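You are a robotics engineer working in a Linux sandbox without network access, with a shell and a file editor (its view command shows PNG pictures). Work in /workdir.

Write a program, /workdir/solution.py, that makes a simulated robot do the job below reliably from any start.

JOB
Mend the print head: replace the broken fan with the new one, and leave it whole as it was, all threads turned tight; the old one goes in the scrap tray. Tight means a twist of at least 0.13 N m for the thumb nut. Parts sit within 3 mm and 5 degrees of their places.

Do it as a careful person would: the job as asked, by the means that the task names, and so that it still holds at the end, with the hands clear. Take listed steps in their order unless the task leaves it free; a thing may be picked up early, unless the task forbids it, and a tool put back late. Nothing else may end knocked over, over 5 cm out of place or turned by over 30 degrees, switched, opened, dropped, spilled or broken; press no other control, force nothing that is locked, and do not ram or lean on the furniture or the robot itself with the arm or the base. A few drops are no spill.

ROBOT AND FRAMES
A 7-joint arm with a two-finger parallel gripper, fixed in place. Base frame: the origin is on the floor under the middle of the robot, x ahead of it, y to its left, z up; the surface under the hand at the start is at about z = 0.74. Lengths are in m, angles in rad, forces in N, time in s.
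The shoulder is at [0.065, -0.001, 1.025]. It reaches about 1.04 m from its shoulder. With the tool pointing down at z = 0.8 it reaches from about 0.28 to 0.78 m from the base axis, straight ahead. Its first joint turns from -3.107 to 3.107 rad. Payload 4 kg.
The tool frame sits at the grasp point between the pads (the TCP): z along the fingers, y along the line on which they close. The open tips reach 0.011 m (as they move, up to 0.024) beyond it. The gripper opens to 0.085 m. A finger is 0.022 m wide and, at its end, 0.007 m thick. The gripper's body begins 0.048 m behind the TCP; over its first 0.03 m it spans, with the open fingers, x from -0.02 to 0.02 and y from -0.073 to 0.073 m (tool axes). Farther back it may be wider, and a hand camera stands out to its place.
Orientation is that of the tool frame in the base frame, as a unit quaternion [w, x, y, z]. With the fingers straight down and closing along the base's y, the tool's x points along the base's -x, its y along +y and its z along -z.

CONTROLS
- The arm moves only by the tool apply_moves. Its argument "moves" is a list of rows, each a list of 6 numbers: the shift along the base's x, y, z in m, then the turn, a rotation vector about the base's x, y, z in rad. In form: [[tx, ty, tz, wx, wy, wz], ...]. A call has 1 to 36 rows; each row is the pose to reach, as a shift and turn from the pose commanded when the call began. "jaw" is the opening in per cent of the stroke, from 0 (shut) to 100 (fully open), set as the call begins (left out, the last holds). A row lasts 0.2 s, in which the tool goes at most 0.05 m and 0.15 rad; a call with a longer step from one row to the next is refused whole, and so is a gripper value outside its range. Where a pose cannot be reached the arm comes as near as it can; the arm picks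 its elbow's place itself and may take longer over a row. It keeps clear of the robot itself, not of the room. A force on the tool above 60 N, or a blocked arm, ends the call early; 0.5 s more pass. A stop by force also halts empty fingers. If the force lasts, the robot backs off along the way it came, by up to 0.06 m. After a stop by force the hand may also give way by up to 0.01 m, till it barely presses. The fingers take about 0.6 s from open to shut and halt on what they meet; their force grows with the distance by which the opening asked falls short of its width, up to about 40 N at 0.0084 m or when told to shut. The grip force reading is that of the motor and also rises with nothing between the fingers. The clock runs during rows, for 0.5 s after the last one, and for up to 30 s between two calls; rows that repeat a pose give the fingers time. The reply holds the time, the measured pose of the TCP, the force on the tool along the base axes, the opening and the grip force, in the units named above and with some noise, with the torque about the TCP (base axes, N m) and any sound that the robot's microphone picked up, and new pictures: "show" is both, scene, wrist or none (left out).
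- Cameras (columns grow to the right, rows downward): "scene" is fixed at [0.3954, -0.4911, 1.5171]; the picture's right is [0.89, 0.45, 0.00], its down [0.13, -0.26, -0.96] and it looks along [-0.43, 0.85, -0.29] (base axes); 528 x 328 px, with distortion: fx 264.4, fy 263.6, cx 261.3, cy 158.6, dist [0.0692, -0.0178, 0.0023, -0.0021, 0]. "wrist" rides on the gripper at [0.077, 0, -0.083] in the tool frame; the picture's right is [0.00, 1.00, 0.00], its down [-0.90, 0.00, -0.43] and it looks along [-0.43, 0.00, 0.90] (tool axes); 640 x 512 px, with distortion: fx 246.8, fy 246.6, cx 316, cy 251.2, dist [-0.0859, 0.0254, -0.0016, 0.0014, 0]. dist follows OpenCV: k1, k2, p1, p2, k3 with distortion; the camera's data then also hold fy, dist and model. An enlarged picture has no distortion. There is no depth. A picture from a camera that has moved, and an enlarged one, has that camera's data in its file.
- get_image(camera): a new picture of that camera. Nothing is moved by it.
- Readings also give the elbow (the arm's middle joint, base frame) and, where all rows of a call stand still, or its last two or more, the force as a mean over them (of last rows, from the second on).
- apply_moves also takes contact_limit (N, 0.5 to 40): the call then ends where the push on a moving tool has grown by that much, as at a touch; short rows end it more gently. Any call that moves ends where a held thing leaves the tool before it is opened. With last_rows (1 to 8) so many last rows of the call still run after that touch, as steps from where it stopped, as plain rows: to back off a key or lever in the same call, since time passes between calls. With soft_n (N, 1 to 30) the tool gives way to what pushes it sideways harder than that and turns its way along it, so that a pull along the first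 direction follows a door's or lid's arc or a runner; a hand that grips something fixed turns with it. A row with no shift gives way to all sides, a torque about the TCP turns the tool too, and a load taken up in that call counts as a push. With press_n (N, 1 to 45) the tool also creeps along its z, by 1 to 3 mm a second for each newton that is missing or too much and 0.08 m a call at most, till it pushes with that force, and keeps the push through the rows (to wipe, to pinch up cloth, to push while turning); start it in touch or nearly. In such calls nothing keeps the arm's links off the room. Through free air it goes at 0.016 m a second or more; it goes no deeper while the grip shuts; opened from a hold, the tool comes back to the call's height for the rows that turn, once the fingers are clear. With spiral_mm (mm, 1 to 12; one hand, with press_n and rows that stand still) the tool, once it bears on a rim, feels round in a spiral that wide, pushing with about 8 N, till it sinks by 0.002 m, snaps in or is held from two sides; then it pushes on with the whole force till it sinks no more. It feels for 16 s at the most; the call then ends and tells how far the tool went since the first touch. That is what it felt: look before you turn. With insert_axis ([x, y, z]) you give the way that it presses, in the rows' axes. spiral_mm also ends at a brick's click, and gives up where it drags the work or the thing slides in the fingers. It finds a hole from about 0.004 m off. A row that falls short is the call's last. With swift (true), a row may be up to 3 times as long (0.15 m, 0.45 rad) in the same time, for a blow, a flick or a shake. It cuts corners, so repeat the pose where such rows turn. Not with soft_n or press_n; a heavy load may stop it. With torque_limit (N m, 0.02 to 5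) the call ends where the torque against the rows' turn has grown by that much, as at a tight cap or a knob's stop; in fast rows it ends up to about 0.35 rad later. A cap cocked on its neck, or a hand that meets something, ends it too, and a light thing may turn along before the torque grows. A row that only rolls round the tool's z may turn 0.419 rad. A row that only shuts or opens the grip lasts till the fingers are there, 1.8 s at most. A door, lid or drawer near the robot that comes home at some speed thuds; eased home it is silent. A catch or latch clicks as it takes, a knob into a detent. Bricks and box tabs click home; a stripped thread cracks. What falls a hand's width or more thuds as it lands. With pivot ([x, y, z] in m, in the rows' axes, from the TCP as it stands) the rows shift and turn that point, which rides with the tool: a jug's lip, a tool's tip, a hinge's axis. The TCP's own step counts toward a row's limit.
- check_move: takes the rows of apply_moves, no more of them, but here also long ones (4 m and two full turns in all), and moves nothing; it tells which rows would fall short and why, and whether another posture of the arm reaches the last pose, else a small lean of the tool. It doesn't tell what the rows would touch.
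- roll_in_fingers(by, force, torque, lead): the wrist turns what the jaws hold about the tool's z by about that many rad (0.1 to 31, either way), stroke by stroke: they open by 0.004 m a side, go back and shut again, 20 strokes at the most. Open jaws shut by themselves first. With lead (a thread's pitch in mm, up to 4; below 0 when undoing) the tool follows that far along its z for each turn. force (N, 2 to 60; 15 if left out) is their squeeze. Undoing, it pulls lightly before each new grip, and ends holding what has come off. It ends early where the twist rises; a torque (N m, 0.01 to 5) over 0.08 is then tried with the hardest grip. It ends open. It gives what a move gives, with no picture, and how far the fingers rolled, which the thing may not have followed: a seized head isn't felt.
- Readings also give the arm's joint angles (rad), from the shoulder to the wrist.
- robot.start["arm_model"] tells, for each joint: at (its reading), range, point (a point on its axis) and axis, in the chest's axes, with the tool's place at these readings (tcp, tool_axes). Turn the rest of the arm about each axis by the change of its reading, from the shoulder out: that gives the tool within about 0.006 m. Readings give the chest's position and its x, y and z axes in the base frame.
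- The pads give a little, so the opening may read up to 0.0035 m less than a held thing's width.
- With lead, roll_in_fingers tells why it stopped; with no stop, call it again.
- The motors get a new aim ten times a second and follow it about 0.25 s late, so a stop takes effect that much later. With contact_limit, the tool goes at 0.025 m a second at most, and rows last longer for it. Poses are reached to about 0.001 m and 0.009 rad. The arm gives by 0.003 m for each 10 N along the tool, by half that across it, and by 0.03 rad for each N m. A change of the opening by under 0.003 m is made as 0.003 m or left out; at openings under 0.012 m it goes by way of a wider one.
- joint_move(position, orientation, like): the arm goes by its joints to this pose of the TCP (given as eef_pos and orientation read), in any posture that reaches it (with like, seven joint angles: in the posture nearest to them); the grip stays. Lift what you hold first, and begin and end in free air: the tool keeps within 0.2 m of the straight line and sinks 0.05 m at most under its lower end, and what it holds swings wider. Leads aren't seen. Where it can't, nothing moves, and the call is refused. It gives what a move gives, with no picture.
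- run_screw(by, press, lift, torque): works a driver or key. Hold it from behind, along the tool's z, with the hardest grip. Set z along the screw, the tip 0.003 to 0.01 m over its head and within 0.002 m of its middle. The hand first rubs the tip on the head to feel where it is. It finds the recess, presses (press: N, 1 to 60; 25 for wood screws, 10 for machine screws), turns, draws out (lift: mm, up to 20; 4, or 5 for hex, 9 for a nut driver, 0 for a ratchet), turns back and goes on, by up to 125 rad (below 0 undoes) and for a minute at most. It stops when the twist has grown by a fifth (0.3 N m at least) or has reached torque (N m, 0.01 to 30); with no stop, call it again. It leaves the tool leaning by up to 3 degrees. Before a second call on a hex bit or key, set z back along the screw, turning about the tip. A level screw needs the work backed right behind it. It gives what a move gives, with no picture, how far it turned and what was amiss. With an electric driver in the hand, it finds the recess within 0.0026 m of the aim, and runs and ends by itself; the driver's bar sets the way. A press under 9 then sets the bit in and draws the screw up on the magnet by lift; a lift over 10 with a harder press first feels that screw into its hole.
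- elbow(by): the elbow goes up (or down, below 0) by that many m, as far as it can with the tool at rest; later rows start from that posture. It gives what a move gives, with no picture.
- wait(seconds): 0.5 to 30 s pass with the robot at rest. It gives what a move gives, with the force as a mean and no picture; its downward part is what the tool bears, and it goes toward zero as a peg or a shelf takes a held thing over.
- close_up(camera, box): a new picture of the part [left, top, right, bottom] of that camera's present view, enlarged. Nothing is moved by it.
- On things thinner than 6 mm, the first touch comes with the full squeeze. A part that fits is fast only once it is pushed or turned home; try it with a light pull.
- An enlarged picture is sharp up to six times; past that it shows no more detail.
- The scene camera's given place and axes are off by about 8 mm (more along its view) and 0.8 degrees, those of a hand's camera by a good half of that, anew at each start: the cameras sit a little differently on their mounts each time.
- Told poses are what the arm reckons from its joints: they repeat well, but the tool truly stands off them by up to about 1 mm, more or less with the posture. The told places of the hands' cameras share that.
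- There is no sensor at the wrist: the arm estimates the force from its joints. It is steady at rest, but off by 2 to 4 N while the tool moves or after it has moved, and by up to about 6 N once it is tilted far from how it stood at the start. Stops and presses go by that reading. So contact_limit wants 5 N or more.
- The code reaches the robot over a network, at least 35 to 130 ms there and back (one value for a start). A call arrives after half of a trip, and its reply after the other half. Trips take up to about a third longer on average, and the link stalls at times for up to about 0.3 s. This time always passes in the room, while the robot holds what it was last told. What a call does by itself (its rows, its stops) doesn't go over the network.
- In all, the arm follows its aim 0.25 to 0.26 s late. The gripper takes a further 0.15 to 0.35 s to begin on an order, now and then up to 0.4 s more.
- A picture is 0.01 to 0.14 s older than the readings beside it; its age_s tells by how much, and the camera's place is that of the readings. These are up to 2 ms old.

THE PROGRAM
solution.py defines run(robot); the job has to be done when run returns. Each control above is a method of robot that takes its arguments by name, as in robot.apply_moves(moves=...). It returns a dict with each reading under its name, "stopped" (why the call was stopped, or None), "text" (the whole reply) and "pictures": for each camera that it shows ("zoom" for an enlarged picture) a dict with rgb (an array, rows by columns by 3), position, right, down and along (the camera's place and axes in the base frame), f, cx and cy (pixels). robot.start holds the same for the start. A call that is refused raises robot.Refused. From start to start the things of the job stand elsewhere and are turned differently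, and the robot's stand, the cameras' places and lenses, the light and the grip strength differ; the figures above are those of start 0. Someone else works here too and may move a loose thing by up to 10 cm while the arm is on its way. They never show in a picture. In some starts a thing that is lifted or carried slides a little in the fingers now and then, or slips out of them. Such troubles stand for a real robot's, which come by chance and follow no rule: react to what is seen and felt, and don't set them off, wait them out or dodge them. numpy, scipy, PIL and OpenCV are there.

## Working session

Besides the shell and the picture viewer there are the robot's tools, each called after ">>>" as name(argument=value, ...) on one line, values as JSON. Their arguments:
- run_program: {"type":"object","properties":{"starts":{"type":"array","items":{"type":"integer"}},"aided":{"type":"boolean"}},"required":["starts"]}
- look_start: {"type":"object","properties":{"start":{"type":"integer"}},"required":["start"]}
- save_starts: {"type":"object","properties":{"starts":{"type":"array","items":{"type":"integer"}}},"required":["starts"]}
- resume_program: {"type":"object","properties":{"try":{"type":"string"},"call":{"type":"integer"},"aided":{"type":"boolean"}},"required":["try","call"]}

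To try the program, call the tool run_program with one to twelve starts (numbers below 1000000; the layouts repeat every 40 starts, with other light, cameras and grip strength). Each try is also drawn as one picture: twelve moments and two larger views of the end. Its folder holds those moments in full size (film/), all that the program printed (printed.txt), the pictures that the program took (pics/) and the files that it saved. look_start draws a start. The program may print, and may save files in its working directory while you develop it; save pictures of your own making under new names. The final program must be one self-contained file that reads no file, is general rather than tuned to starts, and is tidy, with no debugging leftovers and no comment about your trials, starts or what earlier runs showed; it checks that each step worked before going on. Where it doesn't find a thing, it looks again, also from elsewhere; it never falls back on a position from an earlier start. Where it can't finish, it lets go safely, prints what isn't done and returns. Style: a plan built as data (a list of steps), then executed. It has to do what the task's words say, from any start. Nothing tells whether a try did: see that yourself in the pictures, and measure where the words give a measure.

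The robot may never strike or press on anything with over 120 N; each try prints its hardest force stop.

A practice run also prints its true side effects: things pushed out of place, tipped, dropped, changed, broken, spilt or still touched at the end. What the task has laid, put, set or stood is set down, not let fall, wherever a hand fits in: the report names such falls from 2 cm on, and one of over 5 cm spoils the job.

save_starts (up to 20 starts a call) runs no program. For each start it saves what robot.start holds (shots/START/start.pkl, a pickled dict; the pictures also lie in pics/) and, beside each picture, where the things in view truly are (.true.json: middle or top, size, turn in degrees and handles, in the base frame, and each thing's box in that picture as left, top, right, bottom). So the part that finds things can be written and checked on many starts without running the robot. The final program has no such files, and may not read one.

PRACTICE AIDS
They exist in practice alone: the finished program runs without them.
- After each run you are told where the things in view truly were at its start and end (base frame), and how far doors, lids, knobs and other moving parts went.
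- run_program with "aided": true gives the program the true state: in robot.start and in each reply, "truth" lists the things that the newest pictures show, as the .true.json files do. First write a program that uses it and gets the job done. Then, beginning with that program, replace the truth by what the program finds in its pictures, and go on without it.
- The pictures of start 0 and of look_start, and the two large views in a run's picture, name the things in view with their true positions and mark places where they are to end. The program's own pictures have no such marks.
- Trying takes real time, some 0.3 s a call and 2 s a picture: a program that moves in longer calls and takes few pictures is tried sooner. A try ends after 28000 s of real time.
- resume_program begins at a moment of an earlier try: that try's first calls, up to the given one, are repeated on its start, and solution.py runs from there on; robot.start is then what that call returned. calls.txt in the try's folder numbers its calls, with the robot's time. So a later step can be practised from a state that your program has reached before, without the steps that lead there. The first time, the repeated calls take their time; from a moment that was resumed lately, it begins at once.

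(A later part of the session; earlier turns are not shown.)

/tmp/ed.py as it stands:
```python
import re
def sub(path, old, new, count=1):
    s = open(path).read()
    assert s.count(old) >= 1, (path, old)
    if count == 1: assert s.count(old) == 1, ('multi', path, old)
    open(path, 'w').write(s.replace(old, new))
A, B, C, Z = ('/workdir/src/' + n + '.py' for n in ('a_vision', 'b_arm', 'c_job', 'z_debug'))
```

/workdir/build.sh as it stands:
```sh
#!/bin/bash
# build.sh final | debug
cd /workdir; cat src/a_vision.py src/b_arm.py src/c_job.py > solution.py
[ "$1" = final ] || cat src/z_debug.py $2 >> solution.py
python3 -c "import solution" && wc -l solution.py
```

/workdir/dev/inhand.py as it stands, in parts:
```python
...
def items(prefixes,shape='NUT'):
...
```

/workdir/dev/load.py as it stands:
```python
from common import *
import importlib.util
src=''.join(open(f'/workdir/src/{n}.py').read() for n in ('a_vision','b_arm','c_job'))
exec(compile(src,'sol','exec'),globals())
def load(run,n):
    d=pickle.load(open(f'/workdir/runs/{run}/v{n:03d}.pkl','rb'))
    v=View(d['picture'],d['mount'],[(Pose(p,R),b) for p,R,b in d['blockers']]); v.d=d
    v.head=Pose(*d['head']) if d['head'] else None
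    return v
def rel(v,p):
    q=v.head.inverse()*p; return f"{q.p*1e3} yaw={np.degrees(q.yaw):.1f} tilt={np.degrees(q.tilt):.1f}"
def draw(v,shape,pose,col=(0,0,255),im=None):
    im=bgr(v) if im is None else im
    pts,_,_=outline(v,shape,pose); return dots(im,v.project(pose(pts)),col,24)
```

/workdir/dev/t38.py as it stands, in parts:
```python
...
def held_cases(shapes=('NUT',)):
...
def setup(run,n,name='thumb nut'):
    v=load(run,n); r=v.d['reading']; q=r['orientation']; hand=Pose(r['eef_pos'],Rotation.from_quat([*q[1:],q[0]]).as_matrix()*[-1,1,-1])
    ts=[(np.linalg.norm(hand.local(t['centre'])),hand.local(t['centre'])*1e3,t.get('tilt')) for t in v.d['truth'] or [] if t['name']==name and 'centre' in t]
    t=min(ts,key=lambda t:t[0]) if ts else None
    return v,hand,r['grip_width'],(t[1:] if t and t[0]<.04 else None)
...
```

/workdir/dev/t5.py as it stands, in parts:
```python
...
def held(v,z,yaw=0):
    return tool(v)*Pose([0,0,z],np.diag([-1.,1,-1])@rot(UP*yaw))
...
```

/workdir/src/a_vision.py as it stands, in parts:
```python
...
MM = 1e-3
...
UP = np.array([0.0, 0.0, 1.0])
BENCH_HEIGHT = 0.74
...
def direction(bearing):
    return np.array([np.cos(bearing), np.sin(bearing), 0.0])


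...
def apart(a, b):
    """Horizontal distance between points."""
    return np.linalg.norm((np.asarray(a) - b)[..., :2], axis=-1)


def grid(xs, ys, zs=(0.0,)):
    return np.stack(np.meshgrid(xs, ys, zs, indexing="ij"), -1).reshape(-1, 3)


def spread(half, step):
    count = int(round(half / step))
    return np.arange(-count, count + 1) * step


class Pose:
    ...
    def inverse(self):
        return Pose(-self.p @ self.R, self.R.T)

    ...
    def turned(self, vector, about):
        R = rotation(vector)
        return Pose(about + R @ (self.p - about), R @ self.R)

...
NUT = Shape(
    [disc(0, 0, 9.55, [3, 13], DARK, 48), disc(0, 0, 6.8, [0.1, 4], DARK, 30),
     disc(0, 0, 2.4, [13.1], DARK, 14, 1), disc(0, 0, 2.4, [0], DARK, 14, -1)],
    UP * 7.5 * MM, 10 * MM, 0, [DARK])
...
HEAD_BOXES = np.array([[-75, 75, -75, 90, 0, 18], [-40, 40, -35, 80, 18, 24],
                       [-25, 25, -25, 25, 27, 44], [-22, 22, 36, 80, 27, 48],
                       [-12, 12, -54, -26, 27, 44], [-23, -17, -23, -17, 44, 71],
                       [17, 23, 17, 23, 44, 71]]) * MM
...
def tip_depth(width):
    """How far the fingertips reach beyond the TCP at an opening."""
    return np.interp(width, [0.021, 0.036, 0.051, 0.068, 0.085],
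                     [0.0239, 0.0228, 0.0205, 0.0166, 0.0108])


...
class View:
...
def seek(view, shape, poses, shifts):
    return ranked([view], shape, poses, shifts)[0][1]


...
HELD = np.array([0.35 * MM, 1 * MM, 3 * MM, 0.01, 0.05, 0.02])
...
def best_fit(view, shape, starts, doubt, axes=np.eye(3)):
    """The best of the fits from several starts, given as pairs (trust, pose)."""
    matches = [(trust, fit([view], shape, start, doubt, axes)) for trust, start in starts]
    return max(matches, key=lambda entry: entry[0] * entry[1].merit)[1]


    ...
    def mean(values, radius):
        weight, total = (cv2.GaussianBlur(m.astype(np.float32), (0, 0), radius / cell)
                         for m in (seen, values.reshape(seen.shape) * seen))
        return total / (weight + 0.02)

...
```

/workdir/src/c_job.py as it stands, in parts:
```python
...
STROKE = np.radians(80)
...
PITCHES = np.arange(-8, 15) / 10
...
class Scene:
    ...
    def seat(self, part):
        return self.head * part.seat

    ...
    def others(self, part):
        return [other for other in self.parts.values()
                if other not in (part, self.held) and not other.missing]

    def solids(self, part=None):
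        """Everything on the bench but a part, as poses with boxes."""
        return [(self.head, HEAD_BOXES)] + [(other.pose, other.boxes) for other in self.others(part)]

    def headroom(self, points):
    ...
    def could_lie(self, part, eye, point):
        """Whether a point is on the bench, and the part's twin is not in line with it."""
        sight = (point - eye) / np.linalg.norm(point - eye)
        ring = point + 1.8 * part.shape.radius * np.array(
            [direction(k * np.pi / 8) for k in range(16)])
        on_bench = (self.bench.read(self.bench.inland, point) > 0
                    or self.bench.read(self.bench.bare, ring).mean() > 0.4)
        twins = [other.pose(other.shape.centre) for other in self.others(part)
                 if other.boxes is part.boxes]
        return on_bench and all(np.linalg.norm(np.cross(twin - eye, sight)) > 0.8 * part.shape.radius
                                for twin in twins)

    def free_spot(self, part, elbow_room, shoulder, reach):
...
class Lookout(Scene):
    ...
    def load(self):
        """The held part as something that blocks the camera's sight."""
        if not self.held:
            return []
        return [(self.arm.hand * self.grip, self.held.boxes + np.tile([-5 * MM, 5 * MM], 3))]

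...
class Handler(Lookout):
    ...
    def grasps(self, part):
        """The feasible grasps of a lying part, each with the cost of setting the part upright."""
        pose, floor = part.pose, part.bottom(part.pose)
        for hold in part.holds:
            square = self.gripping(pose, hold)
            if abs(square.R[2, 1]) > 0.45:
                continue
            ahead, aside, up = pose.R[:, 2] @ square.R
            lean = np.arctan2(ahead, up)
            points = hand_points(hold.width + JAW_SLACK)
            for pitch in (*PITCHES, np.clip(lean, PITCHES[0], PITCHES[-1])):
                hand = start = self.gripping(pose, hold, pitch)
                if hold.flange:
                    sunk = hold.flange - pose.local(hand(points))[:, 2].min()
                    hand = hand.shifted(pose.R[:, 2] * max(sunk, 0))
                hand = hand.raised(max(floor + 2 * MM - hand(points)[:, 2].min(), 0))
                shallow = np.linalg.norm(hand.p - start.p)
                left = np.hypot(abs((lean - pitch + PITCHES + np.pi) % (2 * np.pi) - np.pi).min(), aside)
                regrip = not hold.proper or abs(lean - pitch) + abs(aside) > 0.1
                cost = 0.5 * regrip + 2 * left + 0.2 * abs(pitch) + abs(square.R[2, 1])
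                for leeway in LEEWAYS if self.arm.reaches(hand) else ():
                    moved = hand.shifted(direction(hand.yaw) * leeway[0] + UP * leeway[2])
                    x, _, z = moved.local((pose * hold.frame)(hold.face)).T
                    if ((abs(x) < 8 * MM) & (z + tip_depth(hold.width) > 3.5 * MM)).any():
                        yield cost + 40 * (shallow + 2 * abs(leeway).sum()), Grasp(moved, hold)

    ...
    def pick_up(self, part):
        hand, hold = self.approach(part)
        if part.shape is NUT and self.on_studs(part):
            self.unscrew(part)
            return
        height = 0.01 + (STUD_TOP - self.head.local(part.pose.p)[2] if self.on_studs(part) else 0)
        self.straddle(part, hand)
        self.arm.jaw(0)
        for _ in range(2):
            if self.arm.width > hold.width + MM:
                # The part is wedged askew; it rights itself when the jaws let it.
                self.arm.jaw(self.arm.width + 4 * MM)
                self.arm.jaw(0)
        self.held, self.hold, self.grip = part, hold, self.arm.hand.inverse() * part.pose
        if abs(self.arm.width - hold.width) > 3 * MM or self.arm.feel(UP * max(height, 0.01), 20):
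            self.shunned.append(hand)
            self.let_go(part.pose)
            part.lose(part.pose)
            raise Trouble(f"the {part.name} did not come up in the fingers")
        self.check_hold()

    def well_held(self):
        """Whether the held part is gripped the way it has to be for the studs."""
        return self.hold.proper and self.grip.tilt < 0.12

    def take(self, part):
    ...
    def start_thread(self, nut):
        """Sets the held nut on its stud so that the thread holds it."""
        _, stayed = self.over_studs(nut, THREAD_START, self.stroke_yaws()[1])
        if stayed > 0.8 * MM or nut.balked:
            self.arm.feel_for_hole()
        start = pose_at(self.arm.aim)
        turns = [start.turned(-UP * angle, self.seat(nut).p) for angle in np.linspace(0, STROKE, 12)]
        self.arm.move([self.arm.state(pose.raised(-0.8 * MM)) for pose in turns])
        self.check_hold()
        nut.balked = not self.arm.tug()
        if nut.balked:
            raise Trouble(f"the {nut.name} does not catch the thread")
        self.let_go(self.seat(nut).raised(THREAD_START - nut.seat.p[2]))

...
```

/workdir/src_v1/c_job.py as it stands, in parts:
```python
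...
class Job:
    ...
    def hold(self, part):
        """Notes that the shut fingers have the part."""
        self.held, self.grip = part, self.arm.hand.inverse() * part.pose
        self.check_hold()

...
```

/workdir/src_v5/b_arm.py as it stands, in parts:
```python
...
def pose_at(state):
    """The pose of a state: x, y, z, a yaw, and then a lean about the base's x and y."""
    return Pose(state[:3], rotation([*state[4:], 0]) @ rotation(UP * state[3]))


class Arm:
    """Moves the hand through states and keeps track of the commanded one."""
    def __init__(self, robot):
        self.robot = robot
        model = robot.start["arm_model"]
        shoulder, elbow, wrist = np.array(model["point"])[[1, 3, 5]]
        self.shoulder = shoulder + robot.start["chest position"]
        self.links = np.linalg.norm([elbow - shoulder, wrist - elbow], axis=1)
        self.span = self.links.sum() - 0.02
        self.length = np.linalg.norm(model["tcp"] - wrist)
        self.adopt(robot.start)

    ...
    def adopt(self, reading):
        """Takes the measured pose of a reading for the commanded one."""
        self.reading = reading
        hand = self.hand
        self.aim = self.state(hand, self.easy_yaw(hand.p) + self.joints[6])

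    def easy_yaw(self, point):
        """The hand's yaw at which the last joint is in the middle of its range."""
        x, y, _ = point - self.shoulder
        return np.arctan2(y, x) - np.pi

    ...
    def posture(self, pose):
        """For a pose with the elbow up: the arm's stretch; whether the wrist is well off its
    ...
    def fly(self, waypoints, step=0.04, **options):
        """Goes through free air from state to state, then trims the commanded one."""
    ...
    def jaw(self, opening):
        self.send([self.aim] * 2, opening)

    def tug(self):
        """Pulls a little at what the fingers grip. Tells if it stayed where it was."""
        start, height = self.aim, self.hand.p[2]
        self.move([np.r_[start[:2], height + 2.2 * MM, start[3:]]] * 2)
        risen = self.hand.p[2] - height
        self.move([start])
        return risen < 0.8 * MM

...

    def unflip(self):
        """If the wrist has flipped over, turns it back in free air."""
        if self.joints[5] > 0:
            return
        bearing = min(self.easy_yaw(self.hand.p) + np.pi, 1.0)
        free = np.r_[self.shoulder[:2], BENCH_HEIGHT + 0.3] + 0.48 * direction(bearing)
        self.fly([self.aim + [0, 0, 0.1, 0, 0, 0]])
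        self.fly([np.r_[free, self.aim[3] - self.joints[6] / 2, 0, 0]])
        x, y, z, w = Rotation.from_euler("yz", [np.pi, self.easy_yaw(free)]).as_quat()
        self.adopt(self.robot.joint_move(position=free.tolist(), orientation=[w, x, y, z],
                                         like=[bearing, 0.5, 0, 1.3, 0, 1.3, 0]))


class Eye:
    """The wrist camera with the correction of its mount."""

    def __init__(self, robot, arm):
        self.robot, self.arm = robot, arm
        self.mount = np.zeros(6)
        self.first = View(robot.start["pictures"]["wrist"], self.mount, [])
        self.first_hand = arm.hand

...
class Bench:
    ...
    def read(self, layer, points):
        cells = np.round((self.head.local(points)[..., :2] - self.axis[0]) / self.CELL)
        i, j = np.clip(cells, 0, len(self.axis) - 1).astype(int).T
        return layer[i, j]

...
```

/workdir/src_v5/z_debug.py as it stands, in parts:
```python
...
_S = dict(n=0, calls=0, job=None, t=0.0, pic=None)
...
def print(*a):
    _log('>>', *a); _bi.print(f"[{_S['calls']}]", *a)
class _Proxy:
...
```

```bash
cd /workdir && grep -c -E "j6=-" runs/0{2,3}*/log.txt | grep -v ":0"; grep -h -B3 -A1 " joint " runs/0{2,3}*/log.txt | cut -c1-220 | head -40; python3 - <<'E'
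import pickle,numpy as np
d=pickle.load(open('shots/0/start.pkl','rb')); np.set_printoptions(precision=3,suppress=True)
for k,v in d['arm_model'].items(): print(k,np.array(v))
E
cat > dev/t39.py <<'E'
from t38 import *
rows=pickle.load(open('dev/held.pkl','rb')); was={(r,n):w for r,n,_,w in held_cases()}
def measure(v,hand,grip,rolls,doubt):
    shape=NUT; guess,tips=hand*grip,hand([0,0,-.018])
    poses=[guess.turned(hand.R[:,0]*r,tips) for r in rolls]
    starts=[(1.0,guess)]
    for trust,slack in ((.95,0.),(.8,6*MM)):
        shifts=grid(spread(slack,1.5*MM),[0],np.arange(-12,8)*MM)@hand.R.T
        starts.append((trust,seek(v,shape,poses,shifts)))
    m=best_fit(v,shape,starts,doubt,hand.R); return m,hand.inverse()*m.pose
V={'old':([0],HELD),'roll':([0,-.18,.18],HELD),'wide':([0],HELD*[1,1,1,5,1,1]),'both':([0,-.18,.18],HELD*[1,1,1,3,1,1])}
res={k:[] for k in V}
for run,n,w,t in rows:
    v,hand,_,_=setup(run,n); out=''
    for k,(rolls,doubt) in V.items():
        m,g=measure(v,hand,Pose(was[run,n],np.eye(3)),rolls,doubt); res[k].append((m.share,np.degrees(g.tilt),t[1],*(g([0,0,.0065])*1e3-t[0])))
        out+=f' | {k} {m.share:.2f} tilt {np.degrees(g.tilt):.1f}'
    if t[1]>3 or max(r[-1][1] for r in res.values())>4: print(run,n,t[1],out)
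for k,a in res.items():
    a=np.array(a); a=a[a[:,2]<4]; print(k,'tilt 50/95/max',np.percentile(a[:,1],[50,95,100]),'err mean',a[:,3:].mean(0),'sd',a[:,3:].std(0))
E
python3 dev/t39.py
```

```text
runs/024_start1/log.txt:76
runs/024_start3/log.txt:5
runs/024_start5/log.txt:6
runs/024_start6/log.txt:5
runs/024_start7/log.txt:15
runs/024_start8/log.txt:5
runs/027_start17/log.txt:1
runs/028_start22/log.txt:5
runs/030_start28/log.txt:5
runs/031_start31/log.txt:22
>> put the new fan on the studs: the held thing left the tool
  #276 560s apply n=3 d=[-13.2 -13.    7.5] {} -> [ -1.  -19.4 170.8] w=0.0 F=[1.1, 3.0, -0.1] Tz=-0.35 j3=-0.6 j5=0.1 j6=-0.9 j7=0.5  
  #277 564s apply n=14 d=[-122.8  -88.3  130.9] {} -> [ -25.2 -169.   300.8] w=0.0 F=[-2.0, 1.2, 0.2] Tz=0.01 j3=-0.2 j5=0.1 j6=1.4 j7=0.1  
  #278 565s joint n=1 d=[0. 0. 0.] {'position': [0.450299437000891, 0.2866937739096236, 1.04], 'orientation': [np.float64(1.9242021598774976e-17), np.float64(0.9493415684265568), np.float64(0.31424606036894914), np.float
  #279 567s apply n=8 d=[119.1  91.5 -81.8] {'jaw': 100.0} -> [ -5.6 -20.6 219.3] w=84.8 F=[-0.7, 0.0, -1.4] Tz=-0.05 j3=0.0 j5=-0.0 j6=1.5 j7=0.0  
--
>> put the fan guard back: the arm fell short
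  #413 811s apply n=4 d=[ 0.  -0.1 20. ] {} -> [-154.8  -82.5  116.7] w=85.2 F=[-1.7, 1.5, -2.8] Tz=-0.02 j3=-1.9 j5=-1.6 j6=-1.9 j7=3.1  
  #414 813s apply n=9 d=[  30.6 -152.7  184.8] {} -> [-152.9  -82.1  115.8] w=85.2 F=[-2.7, 2.3, -1.5] Tz=-0.07 j3=-1.9 j5=-1.6 j6=-1.9 j7=3.1  
  #415 826s joint n=1 d=[0. 0. 0.] {'position': [0.450299437000891, 0.2866937739096236, 1.04], 'orientation': [np.float64(1.9242021598774976e-17), np.float64(0.9493415684265568), np.float64(0.31424606036894914), np.float
  #416 828s apply n=8 d=[-83.2 140.9 -81.3] {'jaw': 100.0} -> [-183.6 -128.   219.5] w=85.2 F=[-0.9, -0.3, -0.7] Tz=-0.07 j3=-0.1 j5=0.1 j6=1.2 j7=-0.0  
--
>> put the fan guard back: the arm fell short
  #525 1030s apply n=4 d=[ 0.  0. 20.] {} -> [-146.3  -90.1  116.5] w=84.8 F=[-1.2, -0.3, -3.2] Tz=-0.31 j3=-1.9 j5=-1.6 j6=-1.9 j7=3.1  
  #526 1032s apply n=9 d=[  30.6 -140.9  185. ] {} -> [-145.6  -91.1  116.5] w=84.8 F=[-0.9, 0.7, -1.9] Tz=-0.12 j3=-1.9 j5=-1.6 j6=-1.9 j7=3.1  
  #527 1042s joint n=1 d=[0. 0. 0.] {'position': [0.450299437000891, 0.2866937739096236, 1.04], 'orientation': [np.float64(1.9242021598774976e-17), np.float64(0.9493415684265568), np.float64(0.31424606036894914), np.floa
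  #528 1045s apply n=8 d=[-82.7 141.9 -81.1] {'jaw': 100.0} -> [-184.3 -127.3  219.2] w=84.8 F=[-2.0, 1.9, -0.3] Tz=0.12 j3=-0.1 j5=0.1 j6=1.2 j7=-0.0  
--
>> put the fan guard back: the arm fell short
  #626 1225s apply n=3 d=[-0.   0.1 20. ] {} -> [-147.   -92.1  115.9] w=85.2 F=[-0.7, 1.6, -2.5] Tz=-0.14 j3=-1.9 j5=-1.6 j6=-1.9 j7=3.1  
  #627 1226s apply n=9 d=[  31.6 -141.   185.3] {} -> [-148.1  -93.7  171.5] w=85.2 F=[-2.6, 0.9, -2.3] Tz=-0.19 j3=-2.0 j5=-1.5 j6=-2.1 j7=3.1  
  #628 1240s joint n=1 d=[0. 0. 0.] {'position': [0.450299437000891, 0.2866937739096236, 1.04], 'orientation': [np.float64(1.9242021598774976e-17), np.float64(0.9493415684265568), np.float64(0.31424606036894914), np.floa
  #629 1243s apply n=8 d=[-83.6 142.3 -81.4] {'jaw': 100.0} -> [-185.  -127.   219.3] w=85.2 F=[-1.7, 1.1, -1.0] Tz=0.02 j3=-0.1 j5=0.1 j6=1.2 j7=-0.0  
--
>> put the fan guard back: the arm fell short
  #739 1451s apply n=4 d=[ 0.1  0.  20. ] {} -> [-146.7  -91.1  116.5] w=85.2 F=[-2.7, 1.4, -2.8] Tz=-0.15 j3=-1.9 j5=-1.6 j6=-1.9 j7=3.1  
  #740 1453s apply n=9 d=[  31.1 -141.   184.7] {} -> [-147.3  -92.7  138.3] w=85.2 F=[-1.8, 2.0, -3.1] Tz=0.16 j3=-2.1 j5=-1.4 j6=-2.0 j7=3.1  
  #741 1465s joint n=1 d=[0. 0. 0.] {'position': [0.450299437000891, 0.2866937739096236, 1.04], 'orientation': [np.float64(1.9242021598774976e-17), np.float64(0.9493415684265568), np.float64(0.31424606036894914), np.floa
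  #742 1467s apply n=8 d=[-82.7 142.2 -81.2] {'jaw': 100.0} -> [-184.9 -126.6  219.7] w=85.2 F=[-2.4, 2.3, -1.2] Tz=0.05 j3=-0.1 j5=0.1 j6=1.2 j7=-0.0  
--
>> put the fan guard back: the arm fell short
  #788 1554s apply n=4 d=[ 0.1 -0.1 20. ] {} -> [-148.   -91.1  115.3] w=85.2 F=[-2.7, 2.8, -3.2] Tz=-0.04 j3=-1.8 j5=-1.6 j6=-1.9 j7=3.1  
  #789 1555s apply n=9 d=[  31.3 -142.   185.9] {} -> [-148.2  -91.3  146.4] w=85.2 F=[-2.4, 2.2, -2.5] Tz=-0.11 j3=-2.1 j5=-1.5 j6=-2.0 j7=3.1  
  #790 1572s joint n=1 d=[0. 0. 0.] {'position': [0.450299437000891, 0.2866937739096236, 1.04], 'orientation': [np.float64(1.9242021598774976e-17), np.float64(0.9493415684265568), np.float64(0.31424606036894914), np.floa
  #791 1574s apply n=8 d=[-82.6 141.9 -81.4] {'jaw': 100.0} -> [-184.2 -126.5  219.6] w=85.2 F=[-2.6, 1.7, -2.7] Tz=0.02 j3=-0.1 j5=0.1 j6=1.2 j7=-0.0  
--
>> take off the rear thumb nut: the held thing left the tool
  #165 375s apply n=3 d=[-15.3  -7.   10.8] {} -> [-30.9  18.5 175.1] w=0.0 F=[0.0, 0.4, -2.0] Tz=-0.2 j3=0.5 j5=0.2 j6=-0.6 j7=-0.4  
  #166 378s apply n=12 d=[-122.1 -101.4  124.8] {} -> [ -45.5 -140.   300.8] w=0.0 F=[0.8, -0.3, -1.2] Tz=-0.02 j3=-0.1 j5=0.1 j6=1.4 j7=-0.1  
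  #167 379s joint n=1 d=[0. 0. 0.] {'position': [0.4902238826039163, 0.21529365482390028, 1.04], 'orientation': [np.float64(1.4411313035535942e-17), np.float64(0.9719095693765681), np.float64(0.235354602577162), np.float
at [ 1.339  0.33  -0.077  1.404  0.025  1.408  1.726]
range [[-3.054  3.054]
 [-2.199  2.199]
 [-3.054  3.054]
 [ 0.035  2.531]
 [-3.054  3.054]
 [-2.042  2.042]
 [-3.054  3.054]]
point [[ 0.06   0.    -0.128]
 [ 0.065 -0.001  0.   ]
 [ 0.087  0.064  0.199]
 [ 0.097  0.131  0.398]
 [ 0.122  0.335  0.364]
 [ 0.138  0.439  0.347]
 [ 0.138  0.439  0.18 ]]
axis [[ 0.     0.     1.   ]
 [-0.973  0.23   0.   ]
 [-0.075 -0.316 -0.946]
 [-0.987  0.158  0.025]
 [-0.152 -0.975  0.162]
 [-0.988  0.154  0.   ]
 [ 0.    -0.     1.   ]]
slides [False False False False False False False]
tcp [0.138 0.439 0.038]
tool_axes [[-1.    -0.001  0.   ]
 [-0.001  1.     0.   ]
 [-0.     0.    -1.   ]]
020_start10 54 2  | old 0.43 tilt 3.5 | roll 0.63 tilt 10.7 | wide 0.65 tilt 12.0 | both 0.63 tilt 15.5
020_start36 45 2  | old 0.43 tilt 1.2 | roll 0.43 tilt 1.2 | wide 0.62 tilt 14.3 | both 0.45 tilt 9.4
020_start36 47 1  | old 0.43 tilt 1.7 | roll 0.43 tilt 1.7 | wide 0.40 tilt 6.7 | both 0.37 tilt 12.0
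024_start6 153 11  | old 0.87 tilt 0.7 | roll 0.87 tilt 0.7 | wide 0.94 tilt 7.3 | both 0.95 tilt 5.5
024_start6 154 14  | old 0.79 tilt 2.0 | roll 0.79 tilt 2.0 | wide 0.82 tilt 6.7 | both 0.84 tilt 4.9
031_start31 58 10  | old 0.90 tilt 1.6 | roll 0.95 tilt 9.4 | wide 0.97 tilt 5.6 | both 0.98 tilt 5.0
031_start31 59 6  | old 0.98 tilt 6.1 | roll 0.98 tilt 6.1 | wide 0.98 tilt 6.2 | both 0.98 tilt 6.2
old tilt 50/95/max [0.59 1.95 3.53] err mean [ 0.45  0.1  -1.62] sd [0.92 0.85 5.7 ]
roll tilt 50/95/max [ 0.59  1.95 10.7 ] err mean [ 0.45  0.09 -1.62] sd [0.92 0.88 5.7 ]
wide tilt 50/95/max [ 0.81  2.23 14.3 ] err mean [ 0.45  0.1  -1.61] sd [0.93 0.89 5.6 ]
both tilt 50/95/max [ 0.78  2.4  15.45] err mean [ 0.46  0.11 -1.63] sd [0.92 0.86 5.77]
```

```bash
cd /workdir && python3 - <<'E'
exec(open('/tmp/ed.py').read())
sub(C,'''        for _ in range(2):
            if self.arm.width > hold.width + MM:
                # The part is wedged askew; it rights itself when the jaws let it.
                self.arm.jaw(self.arm.width + 4 * MM)
                self.arm.jaw(0)
''','''        for _ in range(2):
            # Closing centres the part but may wedge it askew; it rights itself as the jaws ease.
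            self.arm.jaw(self.arm.width + 4 * MM)
            self.arm.jaw(0)
            if self.arm.width < hold.width + 0.8 * MM:
                break
''')
sub(C,'''        return self.hold.proper and self.grip.tilt < 0.12
''','''        ridden_up = self.grip.p[2] + tip_depth(self.hold.width) > 2 * MM
        return self.hold.proper and self.grip.tilt < 0.12 and not ridden_up
''')
sub(C,'''        start = pose_at(self.arm.aim)
        turns = [start.turned(-UP * angle, self.seat(nut).p) for angle in np.linspace(0, STROKE, 12)]
''','''        start, stud = pose_at(self.arm.aim), self.seat(nut).p
        turns = [start.turned(-UP * angle, stud) for angle in np.linspace(0, STROKE, 12)]
''')
sub(C,'''        nut.balked = not self.arm.tug()
''','''        nut.balked = apart(start(self.grip.p), stud) > 4 * MM or not self.arm.tug()
''')
sub(C,'''        return [(self.head, HEAD_BOXES)] + [(other.pose, other.boxes) for other in self.others(part)]
''','''        loose = [(other.pose, other.boxes) for other in self.others(part)]
        return [(self.head, HEAD_BOXES), *loose]
''')
sub(C,'''        twins = [other.pose(other.shape.centre) for other in self.others(part)
                 if other.boxes is part.boxes]
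        return on_bench and all(np.linalg.norm(np.cross(twin - eye, sight)) > 0.8 * part.shape.radius
                                for twin in twins)
''','''        twins = [np.linalg.norm(np.cross(other.pose(other.shape.centre) - eye, sight))
                 for other in self.others(part) if other.boxes is part.boxes]
        return on_bench and all(offset > 0.8 * part.shape.radius for offset in twins)
''')
sub(C,'''                left = np.hypot(abs((lean - pitch + PITCHES + np.pi) % (2 * np.pi) - np.pi).min(), aside)
''','''                outcomes = (lean - pitch + PITCHES + np.pi) % (2 * np.pi) - np.pi
                left = np.hypot(abs(outcomes).min(), aside)
''')
sub(B,'''        model = robot.start["arm_model"]
        shoulder, elbow, wrist = np.array(model["point"])[[1, 3, 5]]
        self.shoulder = shoulder + robot.start["chest position"]
        self.links = np.linalg.norm([elbow - shoulder, wrist - elbow], axis=1)
        self.span = self.links.sum() - 0.02
        self.length = np.linalg.norm(model["tcp"] - wrist)
''','''        self.model = {name: np.array(value) for name, value in robot.start["arm_model"].items()}
        self.chest = robot.start["chest position"]
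        shoulder, elbow, wrist = self.model["point"][[1, 3, 5]]
        self.shoulder = shoulder + self.chest
        self.links = np.linalg.norm([elbow - shoulder, wrist - elbow], axis=1)
        self.span = self.links.sum() - 0.02
        self.length = np.linalg.norm(self.model["tcp"] - wrist)
''')
s=open(B).read(); i=s.index('    def unflip'); j=s.index('class Eye')
s=s[:i]+'''    def swing(self, joints):
        """Goes by the joints to a nearby posture."""
        model = self.model
        tool = Pose(model["tcp"], model["tool_axes"].T)
        for k in reversed(range(len(joints))):
            tool = tool.turned(model["axis"][k] * (joints[k] - model["at"][k]), model["point"][k])
        x, y, z, w = Rotation.from_matrix(tool.R).as_quat().tolist()
        self.adopt(self.robot.joint_move(position=(tool.p + self.chest).tolist(),
                                         orientation=[w, x, y, z], like=joints.tolist()))

    def unflip(self):
        """If the wrist has flipped over, turns it back in free air."""
        if self.joints[5] > 0:
            return
        bearing = min(self.easy_yaw(self.hand.p) + np.pi, 1.0)
        free = np.r_[self.shoulder[:2], BENCH_HEIGHT + 0.33] + 0.45 * direction(bearing)
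        self.fly([self.aim + [0, 0, 0.1, 0, 0, 0]])
        self.fly([np.r_[free, self.aim[3] - self.joints[6] / 2, 0, 0]])
        if self.joints[5] < 0:
            for joints in np.linspace(self.joints, [bearing, 0.3, 0, 1.4, 0, 1.4, 0], 6)[1:]:
                self.swing(joints)


'''+s[j:]
open(B,'w').write(s)
E
cat > dev/probe_unflip.py <<'E'

def run(robot):
    _S.update(n=0, calls=0, job=None, t=0.0)
    import pickle
    r = _Proxy(robot)
    r.start = dict(pickle.load(open('/workdir/shots/31/start.pkl','rb')), **{k: v for k, v in robot.start.items() if k != 'pictures'})
    a = Arm(r); print(np.round(a.joints, 2), a.hand.p * 1e3)
    sw = Arm.swing
    def swing(s, j):
        sw(s, j); print('want', np.round(j, 2).tolist(), 'got', np.round(s.joints, 2).tolist(), s.hand.p * 1e3, s.reading['time'], s.reading['stopped'])
    Arm.swing = swing
    a.unflip(); print(np.round(a.joints, 2), a.hand.p * 1e3, a.width)
E
./build.sh debug dev/probe_unflip.py; sed -n 333,340p runs/031_start31/calls.txt | cut -c1-150; python3 - <<'E'
import pickle,numpy as np
for s in (31,0,5):
    d=pickle.load(open(f'/workdir/shots/{s}/start.pkl','rb')); print(d['orientation'],d['arm_model']['tool_axes'],d['chest axes'])
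E
```

```text
1786 solution.py
333 683.1 s apply_moves
334 684.5 s apply_moves
335 688.0 s apply_moves
336 691.2 s apply_moves
337 691.4 s get_image
338 691.5 s close_up
339 697.4 s apply_moves
340 700.8 s apply_moves
[0.0, 0.0, 1.0, 0.0] [[-1.0, 0.0003, -0.0003], [0.0003, 1.0, 0.0004], [0.0003, 0.0004, -1.0]] [[1.0, 0.0004, 0.0], [-0.0004, 1.0, 0.0], [0.0, 0.0, 1.0]]
[0.0, 0.0, 1.0, 0.0] [[-1.0, -0.0005, 0.0001], [-0.0005, 1.0, 0.0004], [-0.0001, 0.0004, -1.0]] [[1.0, 0.0004, 0.0], [-0.0004, 1.0, 0.0], [0.0, 0.0, 1.0]]
[0.0, -0.001, 1.0, 0.0] [[-1.0, -0.001, -0.0007], [-0.001, 1.0, -0.0001], [0.0007, -0.0001, -1.0]] [[1.0, 0.0004, 0.0], [-0.0004, 1.0, 0.0], [0.0, 0.0, 1.0]]
```

>>> resume_program(try="031_start31", call=338)

```text
start 31: the program crashed; ended at 706 s after 5 calls; force stops 0; side effects: ph nut1 is still touched; picture: runs/032_start31/film.png
truly, at the start (base frame, m): new fan middle [0.286, 0.584, 0.747], turned -175.0 degrees; fan guard middle [0.587, 0.248, 0.807], turned -45.0 degrees; thumb nut middle [0.559, 0.248, 0.809], turned -45.0 degrees; thumb nut middle [0.615, 0.248, 0.809], turned -45.0 degrees; broken fan middle [0.587, 0.248, 0.791], turned -45.0 degrees; scrap tray top [0.38, 0.426, 0.744], turned -23.0 degrees; scrap tray middle [0.38, 0.426, 0.754], turned -23.0 degrees
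truly, at the end (base frame, m): new fan middle [0.587, 0.248, 0.791], turned -135.0 degrees; fan guard middle [0.587, 0.248, 0.807], turned -45.0 degrees; thumb nut middle [0.626, 0.57, 1.232], turned 118.0 degrees; thumb nut middle [0.542, 0.371, 0.746], turned 88.0 degrees; broken fan middle [0.38, 0.427, 0.751], turned 45.0 degrees; scrap tray top [0.38, 0.426, 0.744], turned -23.0 degrees; print head leaflet middle [0.679, 0.497, 0.873], turned -50.0 degrees
[0] [ 2.2  1.7  1.   2.5 -0.6 -0.6 -1.4] [405.4 283.1 826.5]
[3] want [0.12, 0.74, -1.33, 1.36, -1.82, -1.15, 1.55] got [0.12, 0.73, -1.31, 1.36, -1.83, -1.13, 1.56] [ 579.4  426.1 1113.2] 703.2 None
[4] want [0.26, 0.63, -1.0, 1.37, -1.36, -0.51, 1.16] got [0.29, 0.61, -0.95, 1.37, -1.36, -0.49, 1.14] [ 608.3  555.2 1237.4] 705.9 None
Traceback (most recent call last):
  File "solution.py", line 1786, in run
    a.unflip(); print(np.round(a.joints, 2), a.hand.p * 1e3, a.width)
    ~~~~~~~~^^
  File "solution.py", line 712, in unflip
    self.swing(joints)
    ~~~~~~~~~~^^^^^^^^
  File "solution.py", line 1784, in swing
    sw(s, j); print('want', np.round(j, 2).tolist(), 'got', np.round(s.joints, 2).tolist(), s.hand.p * 1e3, s.reading['time'], s.reading['stopped'])
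    ~~^^^^^^
  File "solution.py", line 699, in swing
    self.adopt(self.robot.joint_move(position=(tool.p + self.chest).tolist(),
               ~~~~~~~~~~~~~~~~~~~~~^^^^^^^^^^^^^^^^^^^^^^^^^^^^^^^^^^^^^^^^^
  File "solution.py", line 1693, in call
    r = f(**kw)
Refused: it found no way there; nothing moved
```

```bash
cd /workdir && python3 - <<'E'
exec(open('/tmp/ed.py').read())
sub(B,'''        if self.joints[5] < 0:
            for joints in np.linspace(self.joints, [bearing, 0.3, 0, 1.4, 0, 1.4, 0], 6)[1:]:
                self.swing(joints)
''','''        for joints in np.linspace(self.joints, [bearing, 0.3, 0, 1.4, 0, 1.4, 0], 6)[1:]:
            if abs(joints[5]) > 0.3 and self.joints[5] < 0.9:
                self.swing(joints)
''')
E
./build.sh debug dev/probe_unflip.py
for m in 0.28 0.34; do echo == $m; sed -i "s/if not (0\.[0-9]* < stretch/if not ($m < stretch/" src/b_arm.py; python3 dev/t27.py; done
```

```text
1786 solution.py
== 0.28
024_start1 r=0.57 | grasp w=51 pitch=-0.40 turn=1.3 put pitch=0.90 turn=1.2 tilt=80 (1.2s) FAIL
024_start1 r=0.57 | grasp w=51 pitch=-0.50 turn=-0.9 put pitch=0.90 turn=1.2 tilt=74 (1.1s)| grasp w=14 pitch=-0.00 turn=-1.2 WELL
024_start6 r=0.62 | grasp w=51 pitch=-0.20 turn=-2.2 put pitch=1.20 turn=-1.0 tilt=74 (0.9s)| grasp w=14 pitch=-0.00 turn=-1.8 WELL
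024_start6 r=0.62 | grasp w=51 pitch=-0.20 turn=-2.4 put pitch=1.20 turn=-1.0 tilt=74 (0.9s)| grasp w=14 pitch=-0.00 turn=-1.8 WELL
024_start7 r=0.59 | grasp w=51 pitch=-0.70 turn=2.5 put pitch=1.00 turn=-1.1 tilt=57 (0.7s)| grasp w=14 pitch=-0.00 turn=-1.8 WELL
024_start7 r=0.59 | grasp w=51 pitch=0.30 turn=-0.1 put pitch=-0.80 turn=-1.9 tilt=91 (0.2s) FAIL
020_start2 r=0.63 | grasp w=51 pitch=-0.30 turn=1.1 put pitch=1.00 turn=-1.3 tilt=80 (0.8s) FAIL
020_start2 r=0.63 | grasp w=51 pitch=-0.70 turn=1.8 put pitch=0.90 turn=-1.3 tilt=63 (0.7s)| grasp w=14 pitch=-0.00 turn=-2.1 WELL
019_start21 r=0.68 | grasp w=51 pitch=0.00 turn=0.4 put pitch=1.10 turn=-1.1 tilt=91 (0.5s) FAIL
019_start21 r=0.68 | grasp w=51 pitch=-0.70 turn=2.7 put pitch=1.10 turn=-1.1 tilt=51 (0.6s)| grasp w=14 pitch=-0.00 turn=-1.8 WELL
019_start33 r=0.52 | grasp w=51 pitch=-0.70 turn=2.2 put pitch=1.20 turn=-1.5 tilt=45 (0.7s)| grasp w=14 pitch=-0.00 turn=-0.7 WELL
019_start33 r=0.52 | grasp w=51 pitch=-0.50 turn=-2.7 put pitch=1.20 turn=-1.5 tilt=57 (0.7s)| grasp w=14 pitch=-0.00 turn=-0.7 WELL
020_start24 r=0.59 | grasp w=51 pitch=-0.70 turn=2.6 put pitch=1.00 turn=-0.9 tilt=57 (0.7s)| grasp w=14 pitch=-0.00 turn=-1.7 WELL
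020_start24 r=0.59 | grasp w=51 pitch=-0.80 turn=-2.3 put pitch=1.00 turn=-0.9 tilt=51 (0.7s)| grasp w=14 pitch=-0.00 turn=-1.7 WELL
== 0.34
024_start1 r=0.57 | grasp w=51 pitch=-0.40 turn=1.3 put pitch=0.90 turn=1.2 tilt=80 (1.2s) FAIL
024_start1 r=0.57 | grasp w=51 pitch=-0.50 turn=-0.9 put pitch=0.90 turn=1.2 tilt=74 (1.1s)| grasp w=14 pitch=-0.00 turn=-1.2 WELL
024_start6 r=0.62 | grasp w=51 pitch=-0.20 turn=-2.2 put pitch=1.20 turn=-1.0 tilt=74 (0.9s)| grasp w=14 pitch=-0.00 turn=-1.8 WELL
024_start6 r=0.62 | grasp w=51 pitch=-0.20 turn=-2.4 put pitch=1.20 turn=-1.0 tilt=74 (0.9s)| grasp w=14 pitch=-0.00 turn=-1.8 WELL
024_start7 r=0.59 | grasp w=51 pitch=-0.70 turn=2.5 put pitch=1.00 turn=-1.1 tilt=57 (0.7s)| grasp w=14 pitch=-0.00 turn=-1.8 WELL
024_start7 r=0.59 | grasp w=51 pitch=0.30 turn=-0.1 put pitch=-0.80 turn=-1.9 tilt=91 (0.2s) FAIL
020_start2 r=0.63 | grasp w=51 pitch=-0.30 turn=1.1 put pitch=1.00 turn=-1.3 tilt=80 (0.7s) FAIL
020_start2 r=0.63 | grasp w=51 pitch=-0.70 turn=1.8 put pitch=0.90 turn=-1.3 tilt=63 (0.7s)| grasp w=14 pitch=-0.00 turn=-2.1 WELL
019_start21 r=0.68 | grasp w=51 pitch=0.00 turn=0.4 put pitch=1.10 turn=-1.1 tilt=91 (0.3s) FAIL
019_start21 r=0.68 | grasp w=51 pitch=-0.70 turn=2.7 put pitch=1.10 turn=-1.1 tilt=51 (0.4s)| grasp w=14 pitch=-0.00 turn=-1.8 WELL
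019_start33 r=0.52 | grasp w=51 pitch=-0.70 turn=2.2 put pitch=1.20 turn=-1.5 tilt=45 (0.4s)| grasp w=14 pitch=-0.00 turn=-0.7 WELL
019_start33 r=0.52 | grasp w=51 pitch=-0.50 turn=-2.7 put pitch=1.20 turn=-1.5 tilt=57 (0.6s)| grasp w=14 pitch=-0.00 turn=-0.7 WELL
020_start24 r=0.59 | grasp w=51 pitch=-0.70 turn=2.6 put pitch=1.00 turn=-0.9 tilt=57 (0.7s)| grasp w=14 pitch=-0.00 turn=-1.7 WELL
020_start24 r=0.59 | grasp w=51 pitch=-0.80 turn=-2.3 put pitch=1.00 turn=-0.9 tilt=51 (0.7s)| grasp w=14 pitch=-0.00 turn=-1.7 WELL
```

>>> resume_program(try="031_start31", call=338)

```text
start 31: the program crashed; ended at 706 s after 5 calls; force stops 0; side effects: ph nut1 is still touched; picture: runs/033_start31/film.png
truly, at the start (base frame, m): new fan middle [0.286, 0.584, 0.747], turned -175.0 degrees; fan guard middle [0.587, 0.248, 0.807], turned -45.0 degrees; thumb nut middle [0.559, 0.248, 0.809], turned -45.0 degrees; thumb nut middle [0.615, 0.248, 0.809], turned -45.0 degrees; broken fan middle [0.587, 0.248, 0.791], turned -45.0 degrees; scrap tray top [0.38, 0.426, 0.744], turned -23.0 degrees; scrap tray middle [0.38, 0.426, 0.754], turned -23.0 degrees
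truly, at the end (base frame, m): new fan middle [0.587, 0.248, 0.791], turned -135.0 degrees; fan guard middle [0.587, 0.248, 0.807], turned -45.0 degrees; thumb nut middle [0.627, 0.57, 1.229], turned 118.0 degrees; thumb nut middle [0.542, 0.371, 0.746], turned 88.0 degrees; broken fan middle [0.38, 0.427, 0.751], turned 45.0 degrees; scrap tray top [0.38, 0.426, 0.744], turned -23.0 degrees; print head leaflet middle [0.679, 0.497, 0.873], turned -50.0 degrees
[0] [ 2.2  1.7  1.   2.5 -0.6 -0.6 -1.4] [405.3 283.3 826.5]
[3] want [0.12, 0.74, -1.33, 1.36, -1.82, -1.15, 1.55] got [0.12, 0.73, -1.31, 1.36, -1.84, -1.13, 1.55] [ 580.3  424.7 1112.7] 703.1 None
[4] want [0.26, 0.63, -1.0, 1.37, -1.36, -0.51, 1.16] got [0.28, 0.61, -0.96, 1.37, -1.37, -0.48, 1.14] [ 609.5  554.5 1236.5] 705.9 None
Traceback (most recent call last):
  File "solution.py", line 1786, in run
    a.unflip(); print(np.round(a.joints, 2), a.hand.p * 1e3, a.width)
    ~~~~~~~~^^
  File "solution.py", line 712, in unflip
    self.swing(joints)
    ~~~~~~~~~~^^^^^^^^
  File "solution.py", line 1784, in swing
    sw(s, j); print('want', np.round(j, 2).tolist(), 'got', np.round(s.joints, 2).tolist(), s.hand.p * 1e3, s.reading['time'], s.reading['stopped'])
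    ~~^^^^^^
  File "solution.py", line 699, in swing
    self.adopt(self.robot.joint_move(position=(tool.p + self.chest).tolist(),
               ~~~~~~~~~~~~~~~~~~~~~^^^^^^^^^^^^^^^^^^^^^^^^^^^^^^^^^^^^^^^^^
  File "solution.py", line 1693, in call
    r = f(**kw)
Refused: it found no way there; nothing moved
```

```bash
cd /workdir && cat > dev/probe_unflip2.py <<'E'

def run(robot):
    _S.update(n=0, calls=0, job=None, t=0.0)
    import pickle
    r = _Proxy(robot)
    r.start = dict(pickle.load(open('/workdir/shots/31/start.pkl','rb')), **{k: v for k, v in robot.start.items() if k != 'pictures'})
    a = Arm(r); print(np.round(a.joints, 2), a.hand.p * 1e3)
    def fk(joints):
        model = a.model
        tool = Pose(model["tcp"], model["tool_axes"].T)
        for k in reversed(range(len(joints))):
            tool = tool.turned(model["axis"][k] * (joints[k] - model["at"][k]), model["point"][k])
        return (tool.p + a.chest) * 1e3
    def swing(j):
        j = np.array(j, float)
        try: a.swing(j); print('want', np.round(j, 2).tolist(), 'got', np.round(a.joints, 2).tolist(), a.hand.p * 1e3, a.reading['time'], a.reading['stopped']); return True
        except robot.Refused as e: print('want', np.round(j, 2).tolist(), fk(j), e)
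    a.fly([a.aim + [0, 0, 0.1, 0, 0, 0]])
    bearing = min(a.easy_yaw(a.hand.p) + np.pi, 1.0)
    free = np.r_[a.shoulder[:2], BENCH_HEIGHT + 0.33] + 0.45 * direction(bearing)
    a.fly([np.r_[free, a.aim[3] - a.joints[6] / 2, 0, 0]]); print(np.round(a.joints, 2), a.hand.p * 1e3)
    for j in np.linspace(a.joints, [bearing, 0.3, 0, 1.4, 0, 1.4, 0], 16)[1:]: swing(j)
E
./build.sh debug dev/probe_unflip2.py
```

```text
1796 solution.py
```

>>> resume_program(try="031_start31", call=338)

```text
start 31: the program ran to its end; ended at 722 s after 17 calls; force stops 0; side effects: ph nut1 is still touched; picture: runs/034_start31/film.png
truly, at the start (base frame, m): new fan middle [0.286, 0.584, 0.747], turned -175.0 degrees; fan guard middle [0.587, 0.248, 0.807], turned -45.0 degrees; thumb nut middle [0.559, 0.248, 0.809], turned -45.0 degrees; thumb nut middle [0.615, 0.248, 0.809], turned -45.0 degrees; broken fan middle [0.587, 0.248, 0.791], turned -45.0 degrees; scrap tray top [0.38, 0.426, 0.744], turned -23.0 degrees; scrap tray middle [0.38, 0.426, 0.754], turned -23.0 degrees
truly, at the end (base frame, m): new fan middle [0.587, 0.248, 0.791], turned -135.0 degrees; fan guard middle [0.587, 0.248, 0.807], turned -45.0 degrees; thumb nut middle [0.405, 0.293, 1.054], turned -166.0 degrees; thumb nut middle [0.542, 0.371, 0.746], turned 88.0 degrees; broken fan middle [0.38, 0.427, 0.751], turned 45.0 degrees; scrap tray top [0.38, 0.426, 0.744], turned -23.0 degrees; scrap tray middle [0.38, 0.426, 0.754], turned -23.0 degrees; print head leaflet middle [0.679, 0.497, 0.873], turned -50.0 degrees
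[0] [ 2.2  1.7  1.   2.5 -0.6 -0.6 -1.4] [405.3 283.3 826.5]
[2] [-0.   0.8 -1.7  1.3 -2.3 -1.8  1.9] [ 408.2  286.2 1069.7]
[3] want [0.02, 0.82, -1.55, 1.35, -2.12, -1.57, 1.81] got [0.02, 0.83, -1.57, 1.35, -2.1, -1.58, 1.79] [ 470.7  336.5 1065.3] 701.9 None
[4] want [0.07, 0.78, -1.44, 1.35, -1.97, -1.36, 1.68] got [0.08, 0.76, -1.42, 1.35, -1.99, -1.34, 1.69] [ 531.1  383.1 1080.6] 703.3 None
[5] want [0.12, 0.74, -1.33, 1.36, -1.82, -1.14, 1.55] got [0.13, 0.74, -1.32, 1.35, -1.82, -1.14, 1.55] [ 580.2  427.2 1111.8] 704.7 None
[6] want [0.17, 0.7, -1.22, 1.36, -1.67, -0.93, 1.42] got [0.16, 0.72, -1.24, 1.36, -1.65, -0.94, 1.42] [ 612.2  470.  1154.9] 706.1 None
[7] want [0.22, 0.67, -1.11, 1.36, -1.52, -0.72, 1.29] got [0.23, 0.65, -1.07, 1.36, -1.53, -0.7, 1.28] [ 621.   513.3 1199.4] 707.6 None
[8] want [0.27, 0.63, -1.0, 1.37, -1.36, -0.51, 1.16] got [0.26, 0.64, -1.0, 1.37, -1.36, -0.51, 1.16] [ 609.3  554.9 1237.1] 708.9 None
[9] want [0.31, 0.59, -0.89, 1.37, -1.21, -0.3, 1.03] got [0.35, 0.57, -0.82, 1.37, -1.22, -0.26, 1.0] [ 580.3  591.3 1259.5] 710.4 None
[10] want [0.36, 0.56, -0.78, 1.37, -1.06, -0.08, 0.9] got [0.38, 0.55, -0.75, 1.37, -1.01, -0.07, 0.84] [ 540.   618.1 1263. ] 711.8 None
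[11] want [0.41, 0.52, -0.67, 1.38, -0.91, 0.13, 0.77] got [0.4, 0.52, -0.68, 1.38, -0.87, 0.13, 0.74] [ 497.9  629.1 1245.7] 713.2 None
[12] want [0.46, 0.48, -0.55, 1.38, -0.76, 0.34, 0.64] got [0.45, 0.49, -0.57, 1.38, -0.73, 0.34, 0.63] [ 460.5  621.4 1212.1] 714.8 None
[13] want [0.51, 0.45, -0.44, 1.39, -0.61, 0.55, 0.52] got [0.51, 0.45, -0.44, 1.39, -0.6, 0.55, 0.51] [ 432.3  593.3 1169.8] 716.2 None
[14] want [0.55, 0.41, -0.33, 1.39, -0.45, 0.76, 0.39] got [0.55, 0.41, -0.34, 1.39, -0.46, 0.76, 0.39] [ 415.5  542.2 1128.2] 717.6 None
[15] want [0.6, 0.37, -0.22, 1.39, -0.3, 0.98, 0.26] got [0.59, 0.38, -0.24, 1.39, -0.29, 0.97, 0.25] [ 408.3  471.9 1093.5] 719.0 None
[16] want [0.65, 0.34, -0.11, 1.4, -0.15, 1.19, 0.13] got [0.62, 0.34, -0.16, 1.4, -0.13, 1.18, 0.12] [ 406.4  385.4 1074.8] 720.4 None
[17] want [0.7, 0.3, 0.0, 1.4, 0.0, 1.4, 0.0] got [0.69, 0.3, -0.01, 1.4, 0.0, 1.4, -0.0] [ 402.7  290.8 1077.1] 721.8 None
```

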